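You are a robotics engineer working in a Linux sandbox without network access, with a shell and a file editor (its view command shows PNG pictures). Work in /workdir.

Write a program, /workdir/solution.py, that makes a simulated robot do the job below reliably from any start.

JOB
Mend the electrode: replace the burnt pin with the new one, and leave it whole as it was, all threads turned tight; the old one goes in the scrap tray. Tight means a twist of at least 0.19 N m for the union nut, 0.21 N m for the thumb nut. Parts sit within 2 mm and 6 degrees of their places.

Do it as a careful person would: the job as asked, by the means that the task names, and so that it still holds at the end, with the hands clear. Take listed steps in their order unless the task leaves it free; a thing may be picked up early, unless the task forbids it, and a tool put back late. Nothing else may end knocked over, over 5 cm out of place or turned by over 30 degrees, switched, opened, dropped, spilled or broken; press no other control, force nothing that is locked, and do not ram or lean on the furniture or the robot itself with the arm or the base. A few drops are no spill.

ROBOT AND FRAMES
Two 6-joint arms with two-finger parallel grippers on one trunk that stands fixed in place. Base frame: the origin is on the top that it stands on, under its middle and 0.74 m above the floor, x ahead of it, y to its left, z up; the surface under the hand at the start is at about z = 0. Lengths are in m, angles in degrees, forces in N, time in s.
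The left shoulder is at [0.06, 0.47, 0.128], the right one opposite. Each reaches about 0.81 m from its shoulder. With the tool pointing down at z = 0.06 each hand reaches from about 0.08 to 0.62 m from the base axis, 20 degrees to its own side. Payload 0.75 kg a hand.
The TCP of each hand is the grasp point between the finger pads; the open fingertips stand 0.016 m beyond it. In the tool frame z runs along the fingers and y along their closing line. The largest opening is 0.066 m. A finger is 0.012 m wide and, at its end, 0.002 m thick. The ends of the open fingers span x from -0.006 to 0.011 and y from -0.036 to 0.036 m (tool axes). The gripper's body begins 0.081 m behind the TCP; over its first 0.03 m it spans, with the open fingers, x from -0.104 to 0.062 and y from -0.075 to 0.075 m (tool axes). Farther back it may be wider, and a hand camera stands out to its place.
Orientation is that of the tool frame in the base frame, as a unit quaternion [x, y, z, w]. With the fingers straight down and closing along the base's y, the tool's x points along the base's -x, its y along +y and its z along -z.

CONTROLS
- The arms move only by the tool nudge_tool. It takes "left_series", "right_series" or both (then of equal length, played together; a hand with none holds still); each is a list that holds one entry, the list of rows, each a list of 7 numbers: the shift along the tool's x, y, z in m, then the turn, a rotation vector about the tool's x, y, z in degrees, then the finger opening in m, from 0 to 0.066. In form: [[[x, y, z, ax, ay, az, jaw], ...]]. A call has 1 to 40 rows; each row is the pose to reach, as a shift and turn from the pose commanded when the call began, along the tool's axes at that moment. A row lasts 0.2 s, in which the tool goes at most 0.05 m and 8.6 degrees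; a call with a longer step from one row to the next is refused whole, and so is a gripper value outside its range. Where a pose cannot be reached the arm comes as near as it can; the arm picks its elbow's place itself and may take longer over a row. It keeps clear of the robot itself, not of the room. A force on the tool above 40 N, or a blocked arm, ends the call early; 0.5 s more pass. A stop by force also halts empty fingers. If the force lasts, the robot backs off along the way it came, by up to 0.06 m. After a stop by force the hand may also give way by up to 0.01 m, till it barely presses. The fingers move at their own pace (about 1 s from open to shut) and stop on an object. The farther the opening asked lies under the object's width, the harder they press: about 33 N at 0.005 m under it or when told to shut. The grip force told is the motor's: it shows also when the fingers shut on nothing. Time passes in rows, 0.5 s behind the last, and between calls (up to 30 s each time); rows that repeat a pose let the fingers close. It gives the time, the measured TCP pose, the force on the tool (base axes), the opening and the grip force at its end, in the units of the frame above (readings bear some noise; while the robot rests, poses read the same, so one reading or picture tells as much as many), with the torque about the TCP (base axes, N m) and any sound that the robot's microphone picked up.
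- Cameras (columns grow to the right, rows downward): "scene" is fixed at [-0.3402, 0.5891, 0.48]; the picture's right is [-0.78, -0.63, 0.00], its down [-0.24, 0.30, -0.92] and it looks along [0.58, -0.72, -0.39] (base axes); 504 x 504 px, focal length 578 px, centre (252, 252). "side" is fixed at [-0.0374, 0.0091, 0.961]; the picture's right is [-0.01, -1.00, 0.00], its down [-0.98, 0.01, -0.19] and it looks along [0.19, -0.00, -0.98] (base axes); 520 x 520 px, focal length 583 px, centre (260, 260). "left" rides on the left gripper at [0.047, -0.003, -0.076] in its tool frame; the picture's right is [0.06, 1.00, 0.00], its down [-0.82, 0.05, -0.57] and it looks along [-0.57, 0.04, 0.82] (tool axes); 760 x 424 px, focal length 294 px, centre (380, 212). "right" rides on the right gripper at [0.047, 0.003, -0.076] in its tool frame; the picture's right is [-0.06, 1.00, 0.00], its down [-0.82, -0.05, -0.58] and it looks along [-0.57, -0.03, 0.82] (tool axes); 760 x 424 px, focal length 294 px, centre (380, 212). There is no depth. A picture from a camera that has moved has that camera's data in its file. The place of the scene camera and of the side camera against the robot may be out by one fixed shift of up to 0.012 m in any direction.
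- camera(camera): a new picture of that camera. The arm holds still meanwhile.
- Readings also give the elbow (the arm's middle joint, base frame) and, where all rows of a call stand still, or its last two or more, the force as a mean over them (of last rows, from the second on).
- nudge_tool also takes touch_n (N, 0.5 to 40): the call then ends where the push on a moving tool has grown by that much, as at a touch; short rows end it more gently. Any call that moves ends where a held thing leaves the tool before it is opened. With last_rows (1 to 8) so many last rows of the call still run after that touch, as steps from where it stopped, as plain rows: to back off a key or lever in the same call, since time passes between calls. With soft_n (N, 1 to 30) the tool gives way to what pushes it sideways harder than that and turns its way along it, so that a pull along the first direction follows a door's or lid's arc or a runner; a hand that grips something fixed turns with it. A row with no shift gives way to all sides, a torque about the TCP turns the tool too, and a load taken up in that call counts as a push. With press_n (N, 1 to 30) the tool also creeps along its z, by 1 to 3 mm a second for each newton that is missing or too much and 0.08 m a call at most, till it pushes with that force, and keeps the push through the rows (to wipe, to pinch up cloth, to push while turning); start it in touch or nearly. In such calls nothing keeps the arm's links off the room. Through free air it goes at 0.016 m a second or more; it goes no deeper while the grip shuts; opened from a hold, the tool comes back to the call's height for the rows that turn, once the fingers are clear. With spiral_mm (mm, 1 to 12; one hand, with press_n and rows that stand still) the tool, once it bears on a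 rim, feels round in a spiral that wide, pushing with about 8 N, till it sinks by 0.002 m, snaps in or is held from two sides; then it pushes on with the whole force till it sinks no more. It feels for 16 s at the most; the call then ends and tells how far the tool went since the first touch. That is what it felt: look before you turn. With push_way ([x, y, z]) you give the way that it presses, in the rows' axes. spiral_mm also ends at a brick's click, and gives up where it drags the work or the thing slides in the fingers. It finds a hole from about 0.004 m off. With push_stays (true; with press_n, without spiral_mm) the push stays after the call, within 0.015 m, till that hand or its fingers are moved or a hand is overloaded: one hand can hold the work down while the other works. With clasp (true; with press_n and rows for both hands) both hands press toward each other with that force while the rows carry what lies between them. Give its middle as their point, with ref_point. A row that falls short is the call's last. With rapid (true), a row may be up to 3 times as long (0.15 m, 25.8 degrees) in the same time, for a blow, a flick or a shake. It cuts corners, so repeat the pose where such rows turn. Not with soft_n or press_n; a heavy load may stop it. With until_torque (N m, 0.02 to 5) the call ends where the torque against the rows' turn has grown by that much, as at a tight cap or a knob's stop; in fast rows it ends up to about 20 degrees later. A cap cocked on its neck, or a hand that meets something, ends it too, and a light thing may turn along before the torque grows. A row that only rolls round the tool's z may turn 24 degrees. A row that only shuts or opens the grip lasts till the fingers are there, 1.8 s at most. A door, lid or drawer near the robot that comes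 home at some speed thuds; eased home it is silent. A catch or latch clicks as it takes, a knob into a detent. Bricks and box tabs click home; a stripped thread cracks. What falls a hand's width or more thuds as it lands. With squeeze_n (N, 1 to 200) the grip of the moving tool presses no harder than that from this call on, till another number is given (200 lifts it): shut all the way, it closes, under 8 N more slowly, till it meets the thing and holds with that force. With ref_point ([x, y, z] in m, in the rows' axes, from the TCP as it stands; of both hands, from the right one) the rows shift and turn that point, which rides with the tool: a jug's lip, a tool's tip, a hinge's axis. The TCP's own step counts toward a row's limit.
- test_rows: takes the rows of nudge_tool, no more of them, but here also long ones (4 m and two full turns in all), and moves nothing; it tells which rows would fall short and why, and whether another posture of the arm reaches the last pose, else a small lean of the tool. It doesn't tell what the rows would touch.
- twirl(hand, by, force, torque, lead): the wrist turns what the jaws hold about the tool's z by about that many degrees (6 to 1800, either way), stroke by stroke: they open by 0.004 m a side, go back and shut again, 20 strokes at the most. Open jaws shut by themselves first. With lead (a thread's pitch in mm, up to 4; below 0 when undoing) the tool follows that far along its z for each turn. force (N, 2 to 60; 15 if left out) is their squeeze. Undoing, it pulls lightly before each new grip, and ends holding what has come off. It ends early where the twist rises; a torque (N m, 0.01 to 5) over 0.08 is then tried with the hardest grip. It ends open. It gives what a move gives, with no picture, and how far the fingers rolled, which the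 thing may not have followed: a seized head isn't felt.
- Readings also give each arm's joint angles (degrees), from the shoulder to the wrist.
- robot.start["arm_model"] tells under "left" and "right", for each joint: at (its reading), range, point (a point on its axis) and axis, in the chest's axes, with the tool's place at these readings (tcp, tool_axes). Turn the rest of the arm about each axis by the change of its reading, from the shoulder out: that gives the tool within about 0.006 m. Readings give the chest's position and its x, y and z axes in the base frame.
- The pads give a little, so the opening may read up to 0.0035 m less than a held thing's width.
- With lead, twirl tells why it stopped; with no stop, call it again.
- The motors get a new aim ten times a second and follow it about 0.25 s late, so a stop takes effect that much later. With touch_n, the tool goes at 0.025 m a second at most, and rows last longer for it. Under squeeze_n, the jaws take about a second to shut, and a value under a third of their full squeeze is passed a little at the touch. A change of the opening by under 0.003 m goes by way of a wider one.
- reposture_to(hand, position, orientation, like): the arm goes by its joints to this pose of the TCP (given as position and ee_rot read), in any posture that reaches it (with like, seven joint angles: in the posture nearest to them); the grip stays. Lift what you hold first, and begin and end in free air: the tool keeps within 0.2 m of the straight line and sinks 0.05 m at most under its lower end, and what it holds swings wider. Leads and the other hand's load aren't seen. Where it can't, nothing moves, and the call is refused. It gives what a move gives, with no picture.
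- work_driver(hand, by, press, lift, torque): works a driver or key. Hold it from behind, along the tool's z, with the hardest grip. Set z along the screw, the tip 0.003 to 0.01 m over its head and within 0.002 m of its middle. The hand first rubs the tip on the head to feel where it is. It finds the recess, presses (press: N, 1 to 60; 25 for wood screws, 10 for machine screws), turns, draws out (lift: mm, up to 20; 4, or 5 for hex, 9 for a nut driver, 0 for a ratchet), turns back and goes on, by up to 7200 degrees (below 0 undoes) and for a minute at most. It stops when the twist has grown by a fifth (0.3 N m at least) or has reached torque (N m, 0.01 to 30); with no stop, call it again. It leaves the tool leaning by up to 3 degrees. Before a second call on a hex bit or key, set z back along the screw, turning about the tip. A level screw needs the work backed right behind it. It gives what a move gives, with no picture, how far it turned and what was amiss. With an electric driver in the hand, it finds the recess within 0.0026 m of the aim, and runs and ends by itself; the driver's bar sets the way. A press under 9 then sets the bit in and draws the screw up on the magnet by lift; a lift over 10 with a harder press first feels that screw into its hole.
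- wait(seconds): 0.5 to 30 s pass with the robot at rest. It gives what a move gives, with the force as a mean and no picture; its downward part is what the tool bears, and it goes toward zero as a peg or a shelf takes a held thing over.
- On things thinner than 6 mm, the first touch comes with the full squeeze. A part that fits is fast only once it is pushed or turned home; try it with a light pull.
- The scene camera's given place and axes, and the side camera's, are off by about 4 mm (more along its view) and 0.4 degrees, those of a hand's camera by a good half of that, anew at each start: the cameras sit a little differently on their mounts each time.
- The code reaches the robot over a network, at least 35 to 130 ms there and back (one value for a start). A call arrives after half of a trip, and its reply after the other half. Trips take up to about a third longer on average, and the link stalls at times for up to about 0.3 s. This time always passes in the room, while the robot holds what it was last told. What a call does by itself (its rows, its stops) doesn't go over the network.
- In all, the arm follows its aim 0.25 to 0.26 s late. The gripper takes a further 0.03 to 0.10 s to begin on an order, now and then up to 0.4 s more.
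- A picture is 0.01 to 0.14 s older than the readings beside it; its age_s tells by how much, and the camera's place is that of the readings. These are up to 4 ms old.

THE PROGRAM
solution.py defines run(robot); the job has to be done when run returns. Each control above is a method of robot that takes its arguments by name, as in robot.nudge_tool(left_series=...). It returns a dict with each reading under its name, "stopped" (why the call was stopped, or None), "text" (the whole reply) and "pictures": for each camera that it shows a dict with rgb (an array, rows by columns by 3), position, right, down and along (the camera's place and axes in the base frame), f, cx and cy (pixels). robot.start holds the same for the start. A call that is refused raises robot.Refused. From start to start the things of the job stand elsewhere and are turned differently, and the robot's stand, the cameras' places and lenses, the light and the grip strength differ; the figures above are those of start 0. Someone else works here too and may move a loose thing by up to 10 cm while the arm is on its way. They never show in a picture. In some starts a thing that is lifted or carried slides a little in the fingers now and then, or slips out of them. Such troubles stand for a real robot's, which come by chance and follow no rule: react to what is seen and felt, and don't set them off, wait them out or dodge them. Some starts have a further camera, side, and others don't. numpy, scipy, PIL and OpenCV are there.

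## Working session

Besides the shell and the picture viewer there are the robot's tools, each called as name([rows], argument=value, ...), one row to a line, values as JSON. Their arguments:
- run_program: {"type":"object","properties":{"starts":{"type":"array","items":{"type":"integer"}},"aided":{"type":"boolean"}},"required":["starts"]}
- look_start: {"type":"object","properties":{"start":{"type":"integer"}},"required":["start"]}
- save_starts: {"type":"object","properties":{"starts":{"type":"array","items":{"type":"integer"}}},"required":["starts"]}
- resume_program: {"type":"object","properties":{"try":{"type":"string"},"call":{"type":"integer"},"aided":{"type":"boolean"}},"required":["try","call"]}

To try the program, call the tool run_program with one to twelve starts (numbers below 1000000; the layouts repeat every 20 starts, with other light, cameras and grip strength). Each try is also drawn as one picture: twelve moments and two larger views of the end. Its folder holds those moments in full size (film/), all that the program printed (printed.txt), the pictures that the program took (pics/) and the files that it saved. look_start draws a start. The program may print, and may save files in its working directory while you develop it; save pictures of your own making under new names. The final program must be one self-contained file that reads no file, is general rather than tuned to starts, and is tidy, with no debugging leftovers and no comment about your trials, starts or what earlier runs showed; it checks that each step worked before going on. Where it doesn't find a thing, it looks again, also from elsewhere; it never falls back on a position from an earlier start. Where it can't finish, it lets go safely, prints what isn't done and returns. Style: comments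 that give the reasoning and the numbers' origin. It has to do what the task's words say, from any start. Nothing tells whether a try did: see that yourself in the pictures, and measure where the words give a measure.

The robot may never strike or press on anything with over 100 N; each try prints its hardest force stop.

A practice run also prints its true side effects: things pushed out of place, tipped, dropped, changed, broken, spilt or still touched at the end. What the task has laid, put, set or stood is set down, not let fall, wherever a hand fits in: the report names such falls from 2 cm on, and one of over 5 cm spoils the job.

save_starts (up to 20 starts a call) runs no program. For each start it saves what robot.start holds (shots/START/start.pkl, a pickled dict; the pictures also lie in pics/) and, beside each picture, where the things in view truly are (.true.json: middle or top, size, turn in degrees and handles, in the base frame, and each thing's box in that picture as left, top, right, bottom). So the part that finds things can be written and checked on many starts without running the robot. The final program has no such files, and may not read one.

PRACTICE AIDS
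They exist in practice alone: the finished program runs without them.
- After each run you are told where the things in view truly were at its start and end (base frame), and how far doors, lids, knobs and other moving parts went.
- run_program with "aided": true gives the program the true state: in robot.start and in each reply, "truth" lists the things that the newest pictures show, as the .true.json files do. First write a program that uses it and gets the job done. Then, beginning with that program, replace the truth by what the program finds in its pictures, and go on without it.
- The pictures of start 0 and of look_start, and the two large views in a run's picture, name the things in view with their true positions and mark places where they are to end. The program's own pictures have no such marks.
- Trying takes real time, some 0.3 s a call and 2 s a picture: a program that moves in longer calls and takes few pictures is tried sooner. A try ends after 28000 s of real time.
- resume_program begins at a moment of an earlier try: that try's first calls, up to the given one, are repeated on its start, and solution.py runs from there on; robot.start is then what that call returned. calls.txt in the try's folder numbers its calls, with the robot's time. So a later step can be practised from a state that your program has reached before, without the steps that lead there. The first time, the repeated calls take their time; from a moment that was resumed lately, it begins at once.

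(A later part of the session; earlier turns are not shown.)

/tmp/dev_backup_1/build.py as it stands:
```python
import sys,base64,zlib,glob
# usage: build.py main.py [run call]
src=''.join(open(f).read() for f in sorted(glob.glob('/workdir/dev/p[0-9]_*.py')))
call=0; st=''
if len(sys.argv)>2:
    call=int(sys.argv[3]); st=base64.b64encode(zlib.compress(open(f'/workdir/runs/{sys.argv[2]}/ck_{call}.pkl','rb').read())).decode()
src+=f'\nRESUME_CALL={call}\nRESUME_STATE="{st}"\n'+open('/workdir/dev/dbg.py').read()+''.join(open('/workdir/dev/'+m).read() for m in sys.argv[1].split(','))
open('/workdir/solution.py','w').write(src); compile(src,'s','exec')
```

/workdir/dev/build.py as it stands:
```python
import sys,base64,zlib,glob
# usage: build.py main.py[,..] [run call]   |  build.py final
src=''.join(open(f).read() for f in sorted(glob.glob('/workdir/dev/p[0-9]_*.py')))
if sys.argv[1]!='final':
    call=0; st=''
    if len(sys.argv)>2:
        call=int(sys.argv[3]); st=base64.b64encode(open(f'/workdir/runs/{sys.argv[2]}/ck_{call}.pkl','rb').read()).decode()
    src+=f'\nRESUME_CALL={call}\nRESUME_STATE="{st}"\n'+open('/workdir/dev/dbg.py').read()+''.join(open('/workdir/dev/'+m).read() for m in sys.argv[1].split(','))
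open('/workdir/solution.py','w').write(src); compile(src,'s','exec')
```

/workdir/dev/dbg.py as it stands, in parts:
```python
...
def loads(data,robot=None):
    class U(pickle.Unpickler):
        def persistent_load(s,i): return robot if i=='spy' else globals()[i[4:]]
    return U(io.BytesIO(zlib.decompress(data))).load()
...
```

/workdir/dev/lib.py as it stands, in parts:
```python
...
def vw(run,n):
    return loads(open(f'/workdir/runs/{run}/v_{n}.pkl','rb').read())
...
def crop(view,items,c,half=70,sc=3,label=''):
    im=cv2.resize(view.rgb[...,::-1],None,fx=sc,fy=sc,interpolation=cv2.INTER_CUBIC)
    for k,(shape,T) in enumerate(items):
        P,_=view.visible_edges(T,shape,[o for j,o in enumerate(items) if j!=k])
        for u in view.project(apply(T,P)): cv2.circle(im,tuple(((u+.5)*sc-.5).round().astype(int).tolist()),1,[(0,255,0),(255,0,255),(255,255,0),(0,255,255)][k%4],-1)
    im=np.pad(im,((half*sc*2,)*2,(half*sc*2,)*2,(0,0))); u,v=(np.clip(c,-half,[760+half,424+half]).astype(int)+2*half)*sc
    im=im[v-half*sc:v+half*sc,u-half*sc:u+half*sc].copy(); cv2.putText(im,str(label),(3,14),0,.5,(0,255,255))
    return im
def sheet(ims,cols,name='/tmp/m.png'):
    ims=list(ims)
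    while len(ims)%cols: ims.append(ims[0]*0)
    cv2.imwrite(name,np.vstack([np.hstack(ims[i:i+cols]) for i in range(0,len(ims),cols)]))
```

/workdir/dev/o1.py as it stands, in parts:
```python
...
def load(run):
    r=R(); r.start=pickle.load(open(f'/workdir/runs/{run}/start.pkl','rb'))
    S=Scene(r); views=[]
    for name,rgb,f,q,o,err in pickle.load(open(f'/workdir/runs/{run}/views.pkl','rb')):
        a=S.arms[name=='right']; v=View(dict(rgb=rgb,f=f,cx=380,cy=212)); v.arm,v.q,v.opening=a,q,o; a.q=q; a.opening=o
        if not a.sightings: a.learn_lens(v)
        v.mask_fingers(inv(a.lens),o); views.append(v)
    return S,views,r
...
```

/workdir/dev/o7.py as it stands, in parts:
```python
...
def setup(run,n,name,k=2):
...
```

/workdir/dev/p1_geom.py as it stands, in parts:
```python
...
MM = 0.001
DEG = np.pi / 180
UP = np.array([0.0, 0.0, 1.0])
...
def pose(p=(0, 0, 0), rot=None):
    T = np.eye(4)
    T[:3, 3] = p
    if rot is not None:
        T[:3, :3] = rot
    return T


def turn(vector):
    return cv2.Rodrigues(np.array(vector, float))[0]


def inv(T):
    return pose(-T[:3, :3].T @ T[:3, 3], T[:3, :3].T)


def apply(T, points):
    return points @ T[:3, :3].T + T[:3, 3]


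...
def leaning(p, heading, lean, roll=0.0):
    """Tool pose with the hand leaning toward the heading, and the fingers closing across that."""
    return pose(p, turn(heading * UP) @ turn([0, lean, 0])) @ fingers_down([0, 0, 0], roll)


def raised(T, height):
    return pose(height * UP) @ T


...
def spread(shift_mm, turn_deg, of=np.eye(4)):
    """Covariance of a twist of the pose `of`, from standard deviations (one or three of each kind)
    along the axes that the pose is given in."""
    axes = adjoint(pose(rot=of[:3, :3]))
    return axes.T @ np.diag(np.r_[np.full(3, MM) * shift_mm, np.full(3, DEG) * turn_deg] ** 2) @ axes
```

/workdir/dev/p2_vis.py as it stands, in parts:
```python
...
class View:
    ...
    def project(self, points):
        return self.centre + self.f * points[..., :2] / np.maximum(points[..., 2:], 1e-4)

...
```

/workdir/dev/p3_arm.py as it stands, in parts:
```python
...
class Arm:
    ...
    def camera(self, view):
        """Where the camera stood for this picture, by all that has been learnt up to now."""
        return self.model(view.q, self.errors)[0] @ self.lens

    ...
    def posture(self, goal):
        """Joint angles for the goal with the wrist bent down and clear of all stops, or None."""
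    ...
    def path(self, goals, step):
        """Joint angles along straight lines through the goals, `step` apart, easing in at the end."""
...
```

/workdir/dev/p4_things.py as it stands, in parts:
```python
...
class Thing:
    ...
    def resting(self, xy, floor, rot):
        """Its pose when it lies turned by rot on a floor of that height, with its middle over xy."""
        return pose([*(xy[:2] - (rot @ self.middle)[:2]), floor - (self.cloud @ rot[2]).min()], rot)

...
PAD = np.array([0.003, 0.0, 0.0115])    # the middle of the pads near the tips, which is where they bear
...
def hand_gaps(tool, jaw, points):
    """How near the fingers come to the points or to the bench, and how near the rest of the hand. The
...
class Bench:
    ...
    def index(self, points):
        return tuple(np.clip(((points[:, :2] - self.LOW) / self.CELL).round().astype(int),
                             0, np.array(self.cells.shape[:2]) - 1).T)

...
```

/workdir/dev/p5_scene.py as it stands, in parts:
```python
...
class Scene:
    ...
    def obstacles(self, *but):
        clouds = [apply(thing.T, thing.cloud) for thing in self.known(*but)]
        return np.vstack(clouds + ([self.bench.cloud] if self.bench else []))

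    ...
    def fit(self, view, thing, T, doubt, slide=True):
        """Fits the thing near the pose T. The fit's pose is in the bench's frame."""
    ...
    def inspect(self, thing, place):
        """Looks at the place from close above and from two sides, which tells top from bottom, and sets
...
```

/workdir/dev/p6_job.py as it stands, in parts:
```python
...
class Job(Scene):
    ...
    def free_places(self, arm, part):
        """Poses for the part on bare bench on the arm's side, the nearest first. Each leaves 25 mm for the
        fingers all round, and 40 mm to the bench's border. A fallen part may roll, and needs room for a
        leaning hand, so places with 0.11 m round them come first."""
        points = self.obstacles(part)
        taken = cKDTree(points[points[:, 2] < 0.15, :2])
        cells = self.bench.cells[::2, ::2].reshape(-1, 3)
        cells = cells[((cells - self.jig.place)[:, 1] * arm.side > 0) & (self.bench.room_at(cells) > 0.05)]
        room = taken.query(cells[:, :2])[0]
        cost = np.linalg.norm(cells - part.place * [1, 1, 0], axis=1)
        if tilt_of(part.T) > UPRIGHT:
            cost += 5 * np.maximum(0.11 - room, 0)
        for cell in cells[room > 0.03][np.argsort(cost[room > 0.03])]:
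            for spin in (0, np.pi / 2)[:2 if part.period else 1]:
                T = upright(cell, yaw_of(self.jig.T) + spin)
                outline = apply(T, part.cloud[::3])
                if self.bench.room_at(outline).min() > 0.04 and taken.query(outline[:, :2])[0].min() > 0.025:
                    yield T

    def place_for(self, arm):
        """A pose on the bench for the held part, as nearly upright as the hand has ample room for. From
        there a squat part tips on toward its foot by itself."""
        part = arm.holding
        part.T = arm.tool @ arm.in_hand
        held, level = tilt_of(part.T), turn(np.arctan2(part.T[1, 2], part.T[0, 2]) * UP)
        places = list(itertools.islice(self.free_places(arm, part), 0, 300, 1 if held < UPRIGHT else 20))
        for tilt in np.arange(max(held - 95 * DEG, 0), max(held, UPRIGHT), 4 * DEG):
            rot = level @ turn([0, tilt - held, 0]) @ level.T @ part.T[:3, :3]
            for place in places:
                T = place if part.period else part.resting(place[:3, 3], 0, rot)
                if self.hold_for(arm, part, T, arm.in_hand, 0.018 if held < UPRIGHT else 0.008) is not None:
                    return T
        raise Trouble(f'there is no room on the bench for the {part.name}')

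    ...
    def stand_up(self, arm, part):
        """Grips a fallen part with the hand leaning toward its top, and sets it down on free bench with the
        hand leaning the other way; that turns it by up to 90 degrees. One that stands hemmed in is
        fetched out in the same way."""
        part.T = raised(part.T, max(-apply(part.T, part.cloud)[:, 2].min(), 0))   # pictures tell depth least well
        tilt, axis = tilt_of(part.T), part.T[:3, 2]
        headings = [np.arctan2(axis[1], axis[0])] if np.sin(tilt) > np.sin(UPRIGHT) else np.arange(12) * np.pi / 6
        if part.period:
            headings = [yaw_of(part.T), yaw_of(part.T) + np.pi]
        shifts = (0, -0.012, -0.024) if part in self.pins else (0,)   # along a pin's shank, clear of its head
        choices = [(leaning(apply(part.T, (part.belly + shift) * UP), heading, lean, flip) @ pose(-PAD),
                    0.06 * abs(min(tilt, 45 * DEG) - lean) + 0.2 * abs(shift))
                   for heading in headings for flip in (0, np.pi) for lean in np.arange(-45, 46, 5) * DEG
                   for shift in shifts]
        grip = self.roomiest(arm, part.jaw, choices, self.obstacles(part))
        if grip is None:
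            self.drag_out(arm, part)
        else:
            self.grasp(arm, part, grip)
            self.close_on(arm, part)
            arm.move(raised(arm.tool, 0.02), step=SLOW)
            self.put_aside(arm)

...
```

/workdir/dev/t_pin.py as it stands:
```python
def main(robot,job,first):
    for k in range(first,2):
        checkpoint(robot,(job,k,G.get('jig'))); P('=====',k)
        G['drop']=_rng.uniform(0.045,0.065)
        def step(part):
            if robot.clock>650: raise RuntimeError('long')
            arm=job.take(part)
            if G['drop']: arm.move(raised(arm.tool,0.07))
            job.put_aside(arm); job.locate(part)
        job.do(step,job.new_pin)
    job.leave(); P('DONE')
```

```bash
cd /workdir; for s in 22 33; do echo "== $s"; grep -v "sight\|checkpoint\|calibrated" runs/028_start$s/dev.txt | cut -c1-180 | sed -n 5,42p; done
```

```text
== 22
29 69s closed right new pin 8.7 yaw 0 lean 0 belly [ 2.4  0.  19.7]
31 74s DROP new pin at [ 212.8 -189.7   86.3] tilt 0.3 err [0.8 0.3 0.3] true tilt 1 yaw -90.0
dropped new pin; trying again
34 80s SEARCH new pin at [ 212.9 -189.6   86.6] tilt 0.2 err [43.9 -9.6 72.6] true tilt 113 yaw -92.0
38 86s inspect False [ 212.9 -189.7   39.7] 
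44 106s inspect False [169.9 -46.5  87.6] 
48 121s inspect False [169.  -65.3 111.9] 
52 135s inspect True [ 169.8 -179.3   19.5] new pin at [ 170.  -180.1   13.8] tilt 116.0 err [ 1.  -0.1 -0.2] true tilt 113 yaw -92.0
54 139s measure True 0.59 127 new pin at [ 170.  -179.9   13.3] tilt 116.0 err [ 1.   0.1 -0.7] true tilt 113 yaw -92.0 moved [ 0.8 -2.1 -0.5]
54 139s STAND_UP new pin at [ 170.  -179.9   13.3] tilt 116.0 err [ 1.   0.1 -0.7] true tilt 113 yaw -92.0
58 152s closed right new pin 8.4 yaw 16 lean 45 belly [ 3.2 -0.  11.3]
61 163s hold 0.46 103 belly [ 3.8 -0.1 11.1] shift [ 0.6 -0.1 -0.2] turn [-0.1  1.4 -0.3] new pin at [  79.3 -181.7   49. ] tilt 23.3 err [-0.7  1.3  1. ] true tilt 23 yaw -109.0
62 166s lower True entry miss [-0.  -0.6] end miss [ 0.7 -0.7 -0.1] F [-4.1, -2.8, 5.5]
64 170s stood new pin at [  78.4 -181.7   33.4] tilt 24.7 err [ 14.4 -16.7  26.4] true tilt 94 yaw -148.0
64 170s SEARCH new pin at [  78.4 -181.7   33.4] tilt 24.7 err [ 14.4 -16.7  26.4] true tilt 94 yaw -148.0
68 179s inspect False [  86.  -193.2   33. ] 
74 200s inspect True [  64.3 -163.6    6. ] new pin at [  64.  -163.6    4.4] tilt 94.4 err [-0.   1.4 -2.6] true tilt 94 yaw -148.0
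76 205s measure True 0.73 128 new pin at [  63.1 -162.9    4.2] tilt 94.2 err [-0.9  2.1 -2.8] true tilt 94 yaw -148.0 moved [-0.8  0.9 -0.3]
76 205s STAND_UP new pin at [  63.1 -162.9    4.2] tilt 94.2 err [-0.9  2.1 -2.8] true tilt 94 yaw -148.0
the fingers did not close on the new pin; trying again
81 223s SEARCH new pin at [  63.1 -162.9    6.3] tilt 94.2 err [-0.9  1.1  0.3] true tilt 94 yaw -147.0
85 232s inspect False [  81.9 -189.9   33. ] 
91 249s inspect True [  64.9 -162.5    6.3] new pin at [  63.9 -163.2    4.9] tilt 93.3 err [-0.1  0.8 -1.1] true tilt 94 yaw -147.0
93 255s measure True 0.75 132 new pin at [  63.3 -162.7    4.5] tilt 93.2 err [-0.7  1.3 -1.5] true tilt 94 yaw -147.0 moved [-0.5  0.6 -0.4]
93 255s STAND_UP new pin at [  63.3 -162.7    4.5] tilt 93.2 err [-0.7  1.3 -1.5] true tilt 94 yaw -147.0
the fingers did not close on the new pin; trying again
100 276s SEARCH new pin at [  63.3 -162.7    6.4] tilt 93.2 err [-0.7  1.3  0.4] true tilt 94 yaw -146.0
104 284s inspect False [  82.4 -189.5   33. ] 
110 303s inspect True [  64.8 -162.5    6. ] new pin at [  64.4 -162.9    4.2] tilt 94.6 err [ 0.4  1.1 -1.8] true tilt 94 yaw -146.0
112 308s measure True 0.79 136 new pin at [  63.8 -162.3    3.8] tilt 94.5 err [-0.2  1.7 -2.2] true tilt 94 yaw -146.0 moved [-0.5  0.7 -0.5]
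112 308s STAND_UP new pin at [  63.8 -162.3    3.8] tilt 94.5 err [-0.2  1.7 -2.2] true tilt 94 yaw -146.0
the fingers did not close on the new pin; trying again
118 328s SEARCH new pin at [  63.8 -162.3    6.4] tilt 94.5 err [-1.2  0.7  0.4] true tilt 94 yaw -146.0
122 336s inspect True [  83.2 -188.8   33. ] new pin at [  68.4 -171.4    7.9] tilt 91.0 err [ 3.4 -8.4  1.9] true tilt 94 yaw -146.0
124 341s measure False 0.55 132 new pin at [  68.4 -171.4    7.9] tilt 91.0 err [ 3.4 -8.4  1.9] true tilt 94 yaw -146.0 moved [0. 0. 0.]
130 357s inspect True [  65.9 -161.8    6. ] new pin at [  65.7 -162.2    4. ] tilt 94.6 err [ 0.7  0.8 -2. ] true tilt 94 yaw -146.0
132 362s measure True 0.77 134 new pin at [  64.6 -161.6    3.8] tilt 94.5 err [-0.4  1.4 -2.2] true tilt 94 yaw -146.0 moved [-0.9  0.8 -0.3]
132 362s STAND_UP new pin at [  64.6 -161.6    3.8] tilt 94.5 err [-0.4  1.4 -2.2] true tilt 94 yaw -146.0
== 33
29 70s closed right new pin 9.1 yaw 120 lean 0 belly [ 2.8  0.  19.7]
31 75s DROP new pin at [ 209.7 -189.    89.6] tilt 0.8 err [-0.3  1.  -0.4] true tilt 1 yaw -90.0
dropped new pin; trying again
34 80s SEARCH new pin at [ 209.8 -189.    89.8] tilt 0.8 err [-11.2  44.   75.8] true tilt 113 yaw -113.0
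38 90s inspect False [ 209.9 -189.4   39.7] 
44 111s inspect False [ 245.9 -216.7   22. ] 
48 123s inspect True [ 221.3 -233.2   14.5] new pin at [ 222.5 -232.9   14.2] tilt 115.6 err [1.5 0.1 0.2] true tilt 113 yaw -113.0
50 127s measure True 0.64 131 new pin at [ 223.1 -232.3   14.1] tilt 115.6 err [2.1 0.7 0.1] true tilt 113 yaw -113.0 moved [ 0.2  0.8 -0.2]
50 127s STAND_UP new pin at [ 223.1 -232.3   14.1] tilt 115.6 err [2.1 0.7 0.1] true tilt 113 yaw -113.0
53 137s closed right new pin 8.8 yaw 61 lean 45 belly [ 3.3  0.  11.6]
57 151s hold 0.22 113 belly [ 3.3  0.  11.6] shift [0. 0. 0.] turn [0. 0. 0.] new pin at [  90.8 -247.    49.2] tilt 24.7 err [-0.2 -1.   2.2] true tilt 24 yaw 91.0
59 STOPPED stopped in row 7 (right hand): the force on the tool changed by as much as was asked; the 
60 157s lower True entry miss [-1.3  0.8] end miss [-0.5  0.1 -1.7] F [-0.9, -3.3, 9.7]
62 162s stood new pin at [  89.2 -247.    34.9] tilt 24.6 err [-2.8 22.  27.9] true tilt 94 yaw -20.0
62 162s SEARCH new pin at [  89.2 -247.    34.9] tilt 24.6 err [-2.8 22.  27.9] true tilt 94 yaw -20.0
66 171s inspect False [  88.6 -233.3   33. ] 
72 191s inspect True [  92.4 -268.9    6.5] new pin at [  93.  -267.7    5.7] tilt 94.7 err [ 1.   1.3 -1.3] true tilt 94 yaw -20.0
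74 195s measure True 0.75 130 new pin at [  93.  -267.2    5. ] tilt 94.7 err [ 1.   1.8 -2. ] true tilt 94 yaw -20.0 moved [-0.3  0.6 -0.6]
74 195s STAND_UP new pin at [  93.  -267.2    5. ] tilt 94.7 err [ 1.   1.8 -2. ] true tilt 94 yaw -20.0
the fingers did not close on the new pin; trying again
80 210s SEARCH new pin at [  93.  -267.2    6.5] tilt 94.7 err [1.  1.8 0.5] true tilt 94 yaw -13.0
84 219s inspect False [  89.2 -234.5   33. ] 
90 238s inspect False [ 230.  -202.7   35.5] 
94 251s inspect True [  93.  -268.9    6.2] new pin at [  91.8 -267.7    4.8] tilt 95.8 err [-0.2  1.3 -1.2] true tilt 94 yaw -13.0
96 256s measure True 0.68 130 new pin at [  91.6 -267.2    4.3] tilt 95.7 err [-0.4  1.8 -1.7] true tilt 94 yaw -13.0 moved [-0.1  0.5 -0.5]
96 256s STAND_UP new pin at [  91.6 -267.2    4.3] tilt 95.7 err [-0.4  1.8 -1.7] true tilt 94 yaw -13.0
the fingers did not close on the new pin; trying again
104 273s SEARCH new pin at [  91.6 -267.2    6.9] tilt 95.7 err [-0.4  1.8  0.9] true tilt 94 yaw -12.0
108 282s inspect False [  88.3 -234.5   33. ] 
114 301s inspect False [ 229.4 -206.6   35.5] 
118 314s inspect True [  91.2 -269.     6.3] new pin at [  92.3 -267.8    5.6] tilt 94.7 err [ 0.3  1.2 -0.4] true tilt 94 yaw -12.0
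120 319s measure True 0.72 130 new pin at [  92.1 -267.4    5. ] tilt 94.7 err [ 0.1  1.6 -1. ] true tilt 94 yaw -12.0 moved [-0.7  0.4 -0.6]
120 319s STAND_UP new pin at [  92.1 -267.4    5. ] tilt 94.7 err [ 0.1  1.6 -1. ] true tilt 94 yaw -12.0
the fingers did not close on the new pin; trying again
125 332s SEARCH new pin at [  92.1 -267.4    6.5] tilt 94.7 err [0.1 1.6 0.5] true tilt 94 yaw -10.0
129 341s inspect False [  87.1 -234.9   33. ] 
135 360s inspect True [  92.3 -269.1    6.3] new pin at [  91.9 -268.2    5.6] tilt 94.6 err [-0.1  0.8 -0.4] true tilt 94 yaw -10.0
137 364s measure True 0.71 130 new pin at [  91.5 -267.7    5.1] tilt 94.5 err [-0.5  1.3 -0.9] true tilt 94 yaw -10.0 moved [-0.2  0.5 -0.5]
```

```bash
cd /workdir; python3 - <<'E'
import pickle
for run,arm,rng in (('028_start22','right',range(76,82)),('028_start33','right',range(74,81))):
  L=pickle.load(open(f'/workdir/runs/{run}/log.pkl','rb'))
  for n,name,k,r in L:
    if n in rng and name=='nudge_tool': print(n,{a:(b if 'series' not in a else len(b[0])) for a,b in k.items()},r[arm+'_position'],r[arm+'_ee_rot'],r[arm+'_force'],r[arm+'_opening'],r['stopped'])
E
grep -h "closed\|did not close" runs/028_start25/dev.txt runs/028_start32/dev.txt
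```

```text
77 {'right_series': 34} [0.0833, -0.1765, 0.0611] [0.421, 0.835, -0.149, 0.321] [-0.7, -2.6, 0.8] 0.0238 None
78 {'right_series': 11, 'touch_n': 25} [0.0827, -0.1782, 0.0216] [0.42, 0.836, -0.149, 0.32] [0.0, -5.4, 0.5] 0.0238 None
79 {'right_series': 2} [0.0827, -0.1781, 0.0216] [0.42, 0.836, -0.149, 0.32] [0.5, -5.5, 1.8] 0.0146 None
80 {'right_series': 2} [0.0827, -0.1779, 0.0216] [0.42, 0.836, -0.149, 0.32] [0.8, -5.9, 1.8] 0.0246 None
81 {'right_series': 13} [0.083, -0.1785, 0.0922] [0.421, 0.834, -0.151, 0.321] [-0.4, -2.1, -1.8] 0.0246 None
75 {'right_series': 13} [0.0935, -0.2506, 0.0543] [0.728, -0.656, -0.159, -0.123] [0.5, -0.6, 0.8] 0.0234 None
76 {'right_series': 10, 'touch_n': 25} [0.0941, -0.2493, 0.0165] [0.729, -0.653, -0.162, -0.126] [-0.4, 6.5, -4.5] 0.0234 None
77 {'right_series': 4} [0.0932, -0.251, 0.0164] [0.729, -0.653, -0.164, -0.124] [-2.7, -2.9, 0.5] 0.0234 None
78 {'right_series': 2} [0.0929, -0.2517, 0.0157] [0.727, -0.657, -0.16, -0.121] [-0.4, -2.6, 0.8] 0.0147 None
79 {'right_series': 2} [0.0929, -0.2508, 0.0162] [0.728, -0.654, -0.162, -0.123] [-2.4, 0.4, -1.6] 0.0245 None
80 {'right_series': 13} [0.0941, -0.2514, 0.0866] [0.728, -0.656, -0.159, -0.121] [1.8, 3.2, 0.2] 0.0245 None
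31 75s closed left new pin 8.8 yaw 0 lean 0 belly [ 1.9 -0.  20.1]
58 152s closed left new pin 8.5 yaw 146 lean 45 belly [ 2.7 -0.  11.5]
84 217s closed left new pin 8.8 yaw 0 lean 0 belly [ 3.3 -0.  19.6]
100 242s closed left new pin 8.8 yaw 0 lean 0 belly [ 2.3 -0.  20.2]
the fingers did not close on the new pin; trying again
the fingers did not close on the new pin; trying again
the fingers did not close on the new pin; trying again
28 70s closed left new pin 8.9 yaw 0 lean 0 belly [ 2.1  0.  21.9]
the fingers did not close on the new pin; trying again
the fingers did not close on the new pin; trying again
the fingers did not close on the new pin; trying again
the fingers did not close on the new pin; trying again
```

```bash
cd /workdir; cat > dev/o13.py <<'E'
import sys,re,time; sys.path.insert(0,'/workdir/dev')
from o7 import *
ims=[]
for run,n in [('028_start22',74),('028_start33',72),('028_start25',0),('028_start32',0)]:
    L=[l for l in open(f'/workdir/runs/{run}/dev.txt') if 'inspect True' in l and (l.startswith(f'{n} ') or not n)]
    l=L[-1]; n=int(l.split()[0])
    place=np.array(re.search(r'\[(.*?)\]',l)[1].split(),float)*MM
    job,views,thing,d,R=setup(run,n,'new pin')
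    it=iter(views); job.look_down=lambda *a:next(it)
    ok=job.inspect(thing,apply(inv(d['base']),place))
    flip=thing.resting(thing.place,0,turn(np.pi*UP)@thing.T[:3,:3])
    for T0 in (thing.T,flip):
      for w in views:
        f=job.fit(w,thing,T0,spread([2,2,.5],[1.5,1.5,5],T0),False); T=inv(w.arm.camera(w))@f.T
        ims.append(crop(w,[(thing.shape,T)],w.project(apply(T,thing.middle)),80,2,f'{run[-2:]} {n} {f.share:.2f}/{f.count}'))
sheet(ims,4)
E
python3 dev/o13.py
```

```text
(no output)
```

View /tmp/m.png

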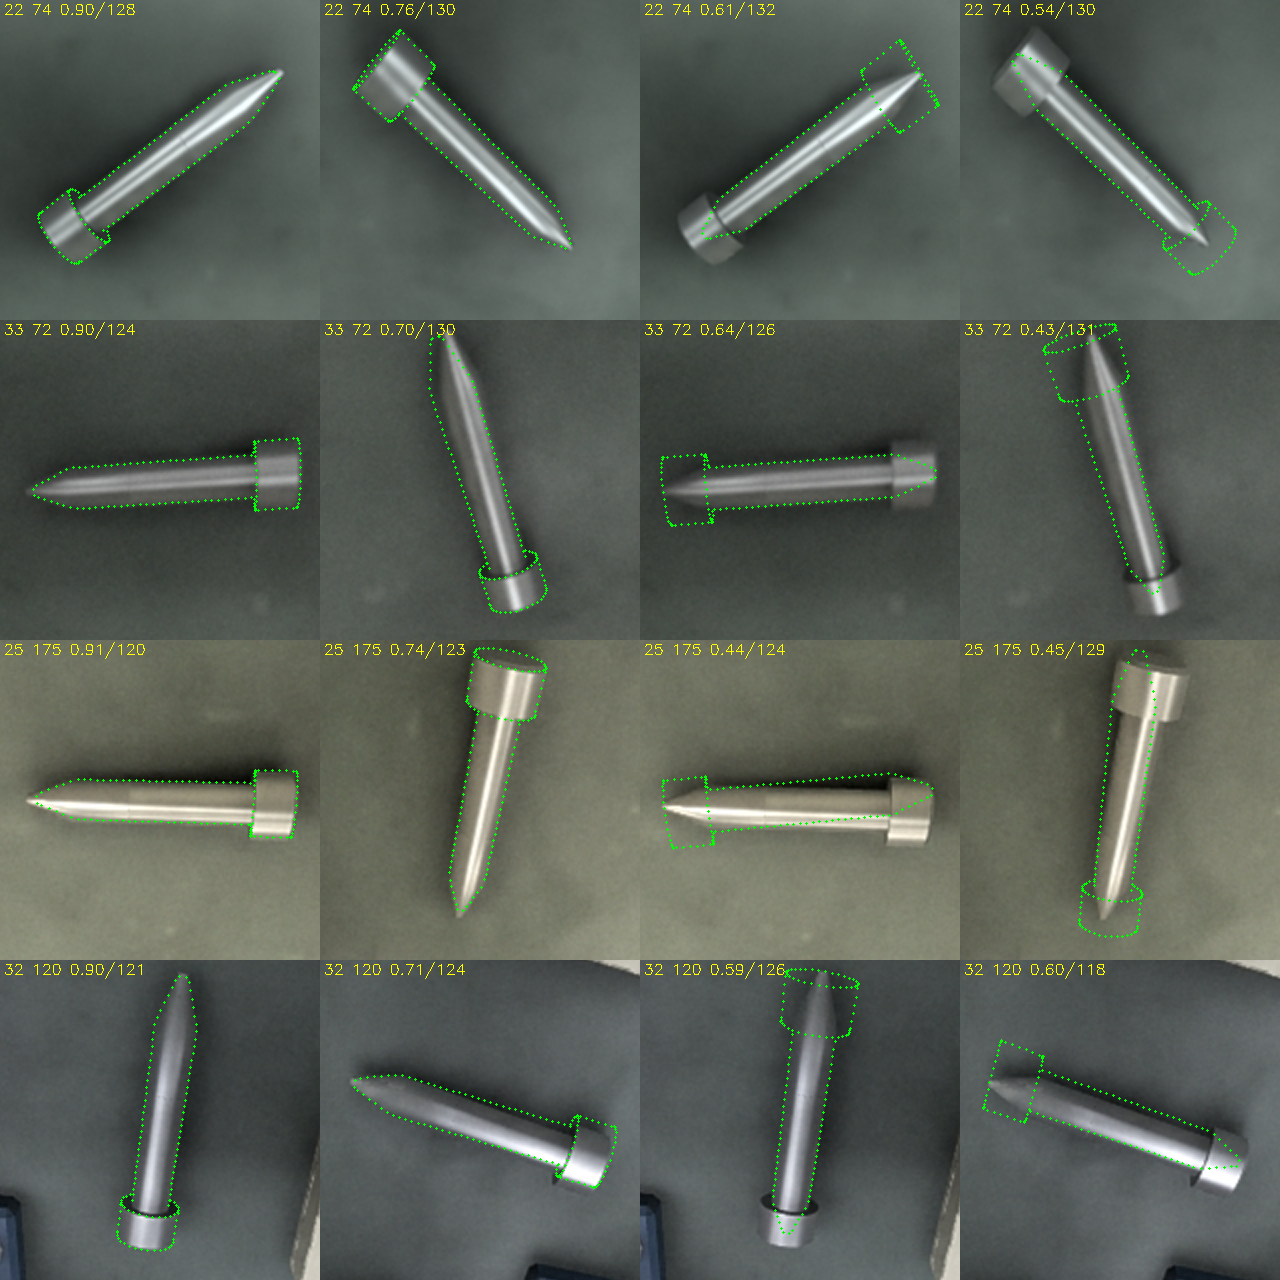

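```bash
cd /workdir; cat > dev/o14.py <<'E'
import sys,re,time; sys.path.insert(0,'/workdir/dev')
from o7 import *
for run,n in [('028_start22',76),('028_start33',74)]:
    job,_,_=loads(open(f'/workdir/runs/{run}/ck_15.pkl','rb').read()); d=vw(run,n)
    for t,(nm,T) in zip(job.things,d['things']): t.T=T
    arm=[x for x in job.arms if x.name==d['arm']][0]; arm.errors=d['errors']; arm.q=d['q']; part=job.new_pin
    part.T = raised(part.T, max(-apply(part.T, part.cloud)[:, 2].min(), 0)); axis=part.T[:3,2]; heading=np.arctan2(axis[1],axis[0])
    print(part.T[:3,3]*1000,axis)
    pts=job.obstacles(part)
    for shift in (0,-.012,-.024):
      for flip in (0,np.pi):
        print(shift,flip,[(l,*(hand_gaps(t:=leaning(apply(part.T,(part.belly+shift)*UP),heading,l*DEG,flip)@pose(-PAD),part.jaw,pts)*1000).round(1).tolist(),all(arm.posture(raised(t,h)) is not None for h in (0,.1))) for l in (15,25,35,45)])
E
python3 dev/o14.py
```

```text
[  69.4 -182.7    8.9] [-0.5  0.8 -0.1]
0 0 [(15, 5.7, 0.8, True), (25, 5.3, -15.5, True), (35, 5.0, -28.7, True), (45, 4.9, -31.9, True)]
0 3.141592653589793 [(15, 5.3, 30.3, True), (25, 4.7, 30.3, True), (35, 4.2, 9.7, True), (45, 3.9, -9.9, True)]
-0.012 0 [(15, 6.6, 11.9, True), (25, 6.2, -8.0, True), (35, 6.0, -24.0, True), (45, 5.9, -31.2, True)]
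-0.012 3.141592653589793 [(15, 6.2, 31.9, True), (25, 5.6, 30.3, True), (35, 5.1, 21.7, True), (45, 4.8, -3.3, True)]
-0.024 0 [(15, 7.5, 23.7, True), (25, 7.1, 0.7, True), (35, 6.9, -18.5, True), (45, 6.8, -28.7, True)]
-0.024 3.141592653589793 [(15, 7.2, 36.9, True), (25, 6.5, 30.8, True), (35, 6.0, 30.3, True), (45, 5.7, 5.4, True)]
[  77.9 -249.8    9.2] [ 0.1 -1.  -0.1]
0 0 [(15, 5.8, -19.7, True), (25, 5.4, -30.3, True), (35, 4.7, -30.8, True), (45, 0.2, -30.8, False)]
0 3.141592653589793 [(15, 5.5, 16.9, True), (25, 4.8, 0.1, True), (35, 4.3, -16.3, True), (45, 4.0, -26.8, False)]
-0.012 0 [(15, 6.8, -12.3, True), (25, 6.4, -26.8, True), (35, 6.2, -30.8, True), (45, 6.1, -30.8, False)]
-0.012 3.141592653589793 [(15, 6.4, 28.4, True), (25, 5.8, 11.0, True), (35, 5.3, -9.6, True), (45, 5.0, -21.8, False)]
-0.024 0 [(15, 7.8, -5.0, True), (25, 7.4, -19.9, True), (35, 7.1, -29.2, True), (45, 7.1, -30.8, False)]
-0.024 3.141592653589793 [(15, 7.4, 39.8, True), (25, 6.8, 22.0, True), (35, 6.3, -1.5, True), (45, 6.0, -16.3, False)]
```

```bash
cd /workdir; python3 - <<'E'
p='dev/p6_job.py'; s=open(p).read()
old=s[s.index("        fingers all round, and 40 mm to the bench's border."):s.index("        points = self.obstacles(part)\n        taken = cKDTree(points[points[:, 2] < 0.15, :2])")]
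new="""        fingers all round, and 40 mm to the bench's border. A fallen part may roll, and needs a leaning hand:
        for it, places come first that are 80 mm from all things and a hand's length from the tall ones.\"\"\"
"""
s=s.replace(old,new)
s=s.replace("            cost += 5 * np.maximum(0.11 - room, 0)\n","""            from_tall = cKDTree(points[points[:, 2] > 0.04, :2]).query(cells[:, :2])[0]
            cost += 5 * (np.maximum(0.08 - room, 0) + np.maximum(0.18 - from_tall, 0))
""")
s=s.replace("(0, -0.012, -0.024) if","(0, -0.007, -0.014) if").replace("max(held - 95 * DEG, 0)","max(held - 110 * DEG, 0)")
s=s.replace("that turns it by up to 90 degrees","that turns it by up to 110 degrees")
open(p,'w').write(s)
E
python3 dev/build.py hooks.py,t_drop.py,t_pin.py
```

```text
(no output)
```

run_program(starts=[22,25,32,33], aided=true)

```text
start 22: the program ran to its end; ended at 408 s after 174 calls; force stops 5, the hardest at 48 N; side effects: none; picture: runs/029_start22/film.png
truly, at the start (base frame, m): new pin middle [0.21, -0.19, 0.037], turned -90.0 degrees; copper electrode face middle [0.15, 0.0, 0.074], turned -90.0 degrees; spatter guard middle [0.15, 0.0, 0.077], turned -90.0 degrees; union nut middle [0.15, 0.0, 0.061], turned -90.0 degrees; thumb nut middle [0.15, 0.058, 0.091], turned -90.0 degrees; thumb nut middle [0.15, -0.058, 0.091], turned -90.0 degrees; burnt pin middle [0.15, 0.0, 0.073], turned -90.0 degrees; scrap tray top [0.21, 0.26, 0.004], turned -87.0 degrees; leaflet middle [0.452, 0.028, 0.133], turned -92.0 degrees; scrap tray middle [0.21, 0.26, 0.014], turned -87.0 degrees
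truly, at the end (base frame, m): new pin middle [0.33, -0.354, 0.033], turned -113.0 degrees; copper electrode face middle [0.15, 0.0, 0.074], turned -90.0 degrees; spatter guard middle [0.15, 0.0, 0.077], turned -90.0 degrees; union nut middle [0.15, 0.0, 0.061], turned -90.0 degrees; thumb nut middle [0.15, 0.058, 0.091], turned -90.0 degrees; thumb nut middle [0.15, -0.058, 0.091], turned -90.0 degrees; burnt pin middle [0.15, 0.0, 0.073], turned -90.0 degrees; scrap tray top [0.21, 0.26, 0.004], turned -87.0 degrees; scrap tray middle [0.21, 0.26, 0.014], turned -87.0 degrees; leaflet middle [0.452, 0.028, 0.133], turned -92.0 degrees
2 retries; 6 searches; 173 404s measure True 0.83 154 new pin at [ 330.7 -354.6   34.6] tilt 0.1 err [  | 174 408s DONE | real 534 cpu 56

start 25: the program ran to its end; ended at 605 s after 217 calls; force stops 0; side effects: none; picture: runs/029_start25/film.png
truly, at the start (base frame, m): new pin middle [0.09, 0.19, 0.037], turned 90.0 degrees; copper electrode face middle [0.15, 0.0, 0.074], turned 90.0 degrees; spatter guard middle [0.15, 0.0, 0.077], turned 90.0 degrees; union nut middle [0.15, 0.0, 0.061], turned 90.0 degrees; thumb nut middle [0.15, -0.058, 0.091], turned 90.0 degrees; thumb nut middle [0.15, 0.058, 0.091], turned 90.0 degrees; burnt pin middle [0.15, 0.0, 0.073], turned 90.0 degrees; scrap tray top [0.09, -0.26, 0.004], turned 93.0 degrees; scrap tray middle [0.09, -0.26, 0.014], turned 93.0 degrees
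truly, at the end (base frame, m): new pin middle [0.171, 0.279, 0.033], turned -126.0 degrees; copper electrode face middle [0.15, 0.0, 0.074], turned 90.0 degrees; spatter guard middle [0.15, 0.0, 0.077], turned 90.0 degrees; union nut middle [0.15, 0.0, 0.061], turned 90.0 degrees; thumb nut middle [0.15, -0.058, 0.091], turned 90.0 degrees; thumb nut middle [0.15, 0.058, 0.091], turned 90.0 degrees; burnt pin middle [0.15, 0.0, 0.073], turned 90.0 degrees; scrap tray top [0.09, -0.26, 0.004], turned 93.0 degrees; scrap tray middle [0.09, -0.26, 0.014], turned 93.0 degrees
6 retries; 8 searches; 216 601s measure True 0.92 141 new pin at [170.6 279.2  33.2] tilt 0.4 err [-0.4 | 217 604s DONE | real 915 cpu 236

start 32: the program ran to its end; ended at 288 s after 129 calls; force stops 5, the hardest at 55 N; side effects: none; picture: runs/029_start32/film.png
truly, at the start (base frame, m): new pin middle [0.04, 0.19, 0.037], turned 90.0 degrees; copper electrode face middle [0.1, 0.0, 0.074], turned 90.0 degrees; spatter guard middle [0.1, 0.0, 0.077], turned 90.0 degrees; union nut middle [0.1, 0.0, 0.061], turned 90.0 degrees; thumb nut middle [0.1, -0.058, 0.091], turned 90.0 degrees; thumb nut middle [0.1, 0.058, 0.091], turned 90.0 degrees; burnt pin middle [0.1, 0.0, 0.073], turned 90.0 degrees; scrap tray top [0.04, -0.26, 0.004], turned 93.0 degrees; scrap tray middle [0.04, -0.26, 0.014], turned 93.0 degrees
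truly, at the end (base frame, m): new pin middle [0.183, 0.221, 0.033], turned -3.0 degrees; copper electrode face middle [0.1, 0.0, 0.074], turned 90.0 degrees; spatter guard middle [0.1, 0.0, 0.077], turned 90.0 degrees; union nut middle [0.1, 0.0, 0.061], turned 90.0 degrees; thumb nut middle [0.1, -0.058, 0.091], turned 90.0 degrees; thumb nut middle [0.1, 0.058, 0.091], turned 90.0 degrees; burnt pin middle [0.1, 0.0, 0.073], turned 90.0 degrees; scrap tray top [0.04, -0.26, 0.004], turned 93.0 degrees; scrap tray middle [0.04, -0.26, 0.014], turned 93.0 degrees
2 retries; 4 searches; 128 285s measure True 0.96 141 new pin at [186.6 218.7  33.5] tilt 0.5 err [ 3.6 | 129 288s DONE | real 369 cpu 39

start 33: the program ran to its end; ended at 298 s after 103 calls; force stops 0; side effects: none; picture: runs/029_start33/film.png
truly, at the start (base frame, m): new pin middle [0.21, -0.19, 0.037], turned -90.0 degrees; copper electrode face middle [0.15, 0.0, 0.074], turned -90.0 degrees; spatter guard middle [0.15, 0.0, 0.077], turned -90.0 degrees; union nut middle [0.15, 0.0, 0.061], turned -90.0 degrees; thumb nut middle [0.15, 0.058, 0.091], turned -90.0 degrees; thumb nut middle [0.15, -0.058, 0.091], turned -90.0 degrees; burnt pin middle [0.15, 0.0, 0.073], turned -90.0 degrees; scrap tray top [0.21, 0.26, 0.004], turned -87.0 degrees; leaflet middle [0.358, -0.111, 0.133], turned -97.0 degrees; scrap tray middle [0.21, 0.26, 0.014], turned -87.0 degrees
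truly, at the end (base frame, m): new pin middle [0.216, -0.151, 0.014], turned 126.0 degrees; copper electrode face middle [0.15, 0.0, 0.074], turned -90.0 degrees; spatter guard middle [0.15, 0.0, 0.077], turned -90.0 degrees; union nut middle [0.15, 0.0, 0.061], turned -90.0 degrees; thumb nut middle [0.15, 0.058, 0.091], turned -90.0 degrees; thumb nut middle [0.15, -0.058, 0.091], turned -90.0 degrees; burnt pin middle [0.15, 0.0, 0.073], turned -90.0 degrees; scrap tray top [0.21, 0.26, 0.004], turned -87.0 degrees; leaflet middle [0.358, -0.111, 0.133], turned -97.0 degrees; scrap tray middle [0.21, 0.26, 0.014], turned -87.0 degrees
5 retries; 4 searches; <run_path>.Trouble: gave up on the new pin | real 381 cpu 66
```

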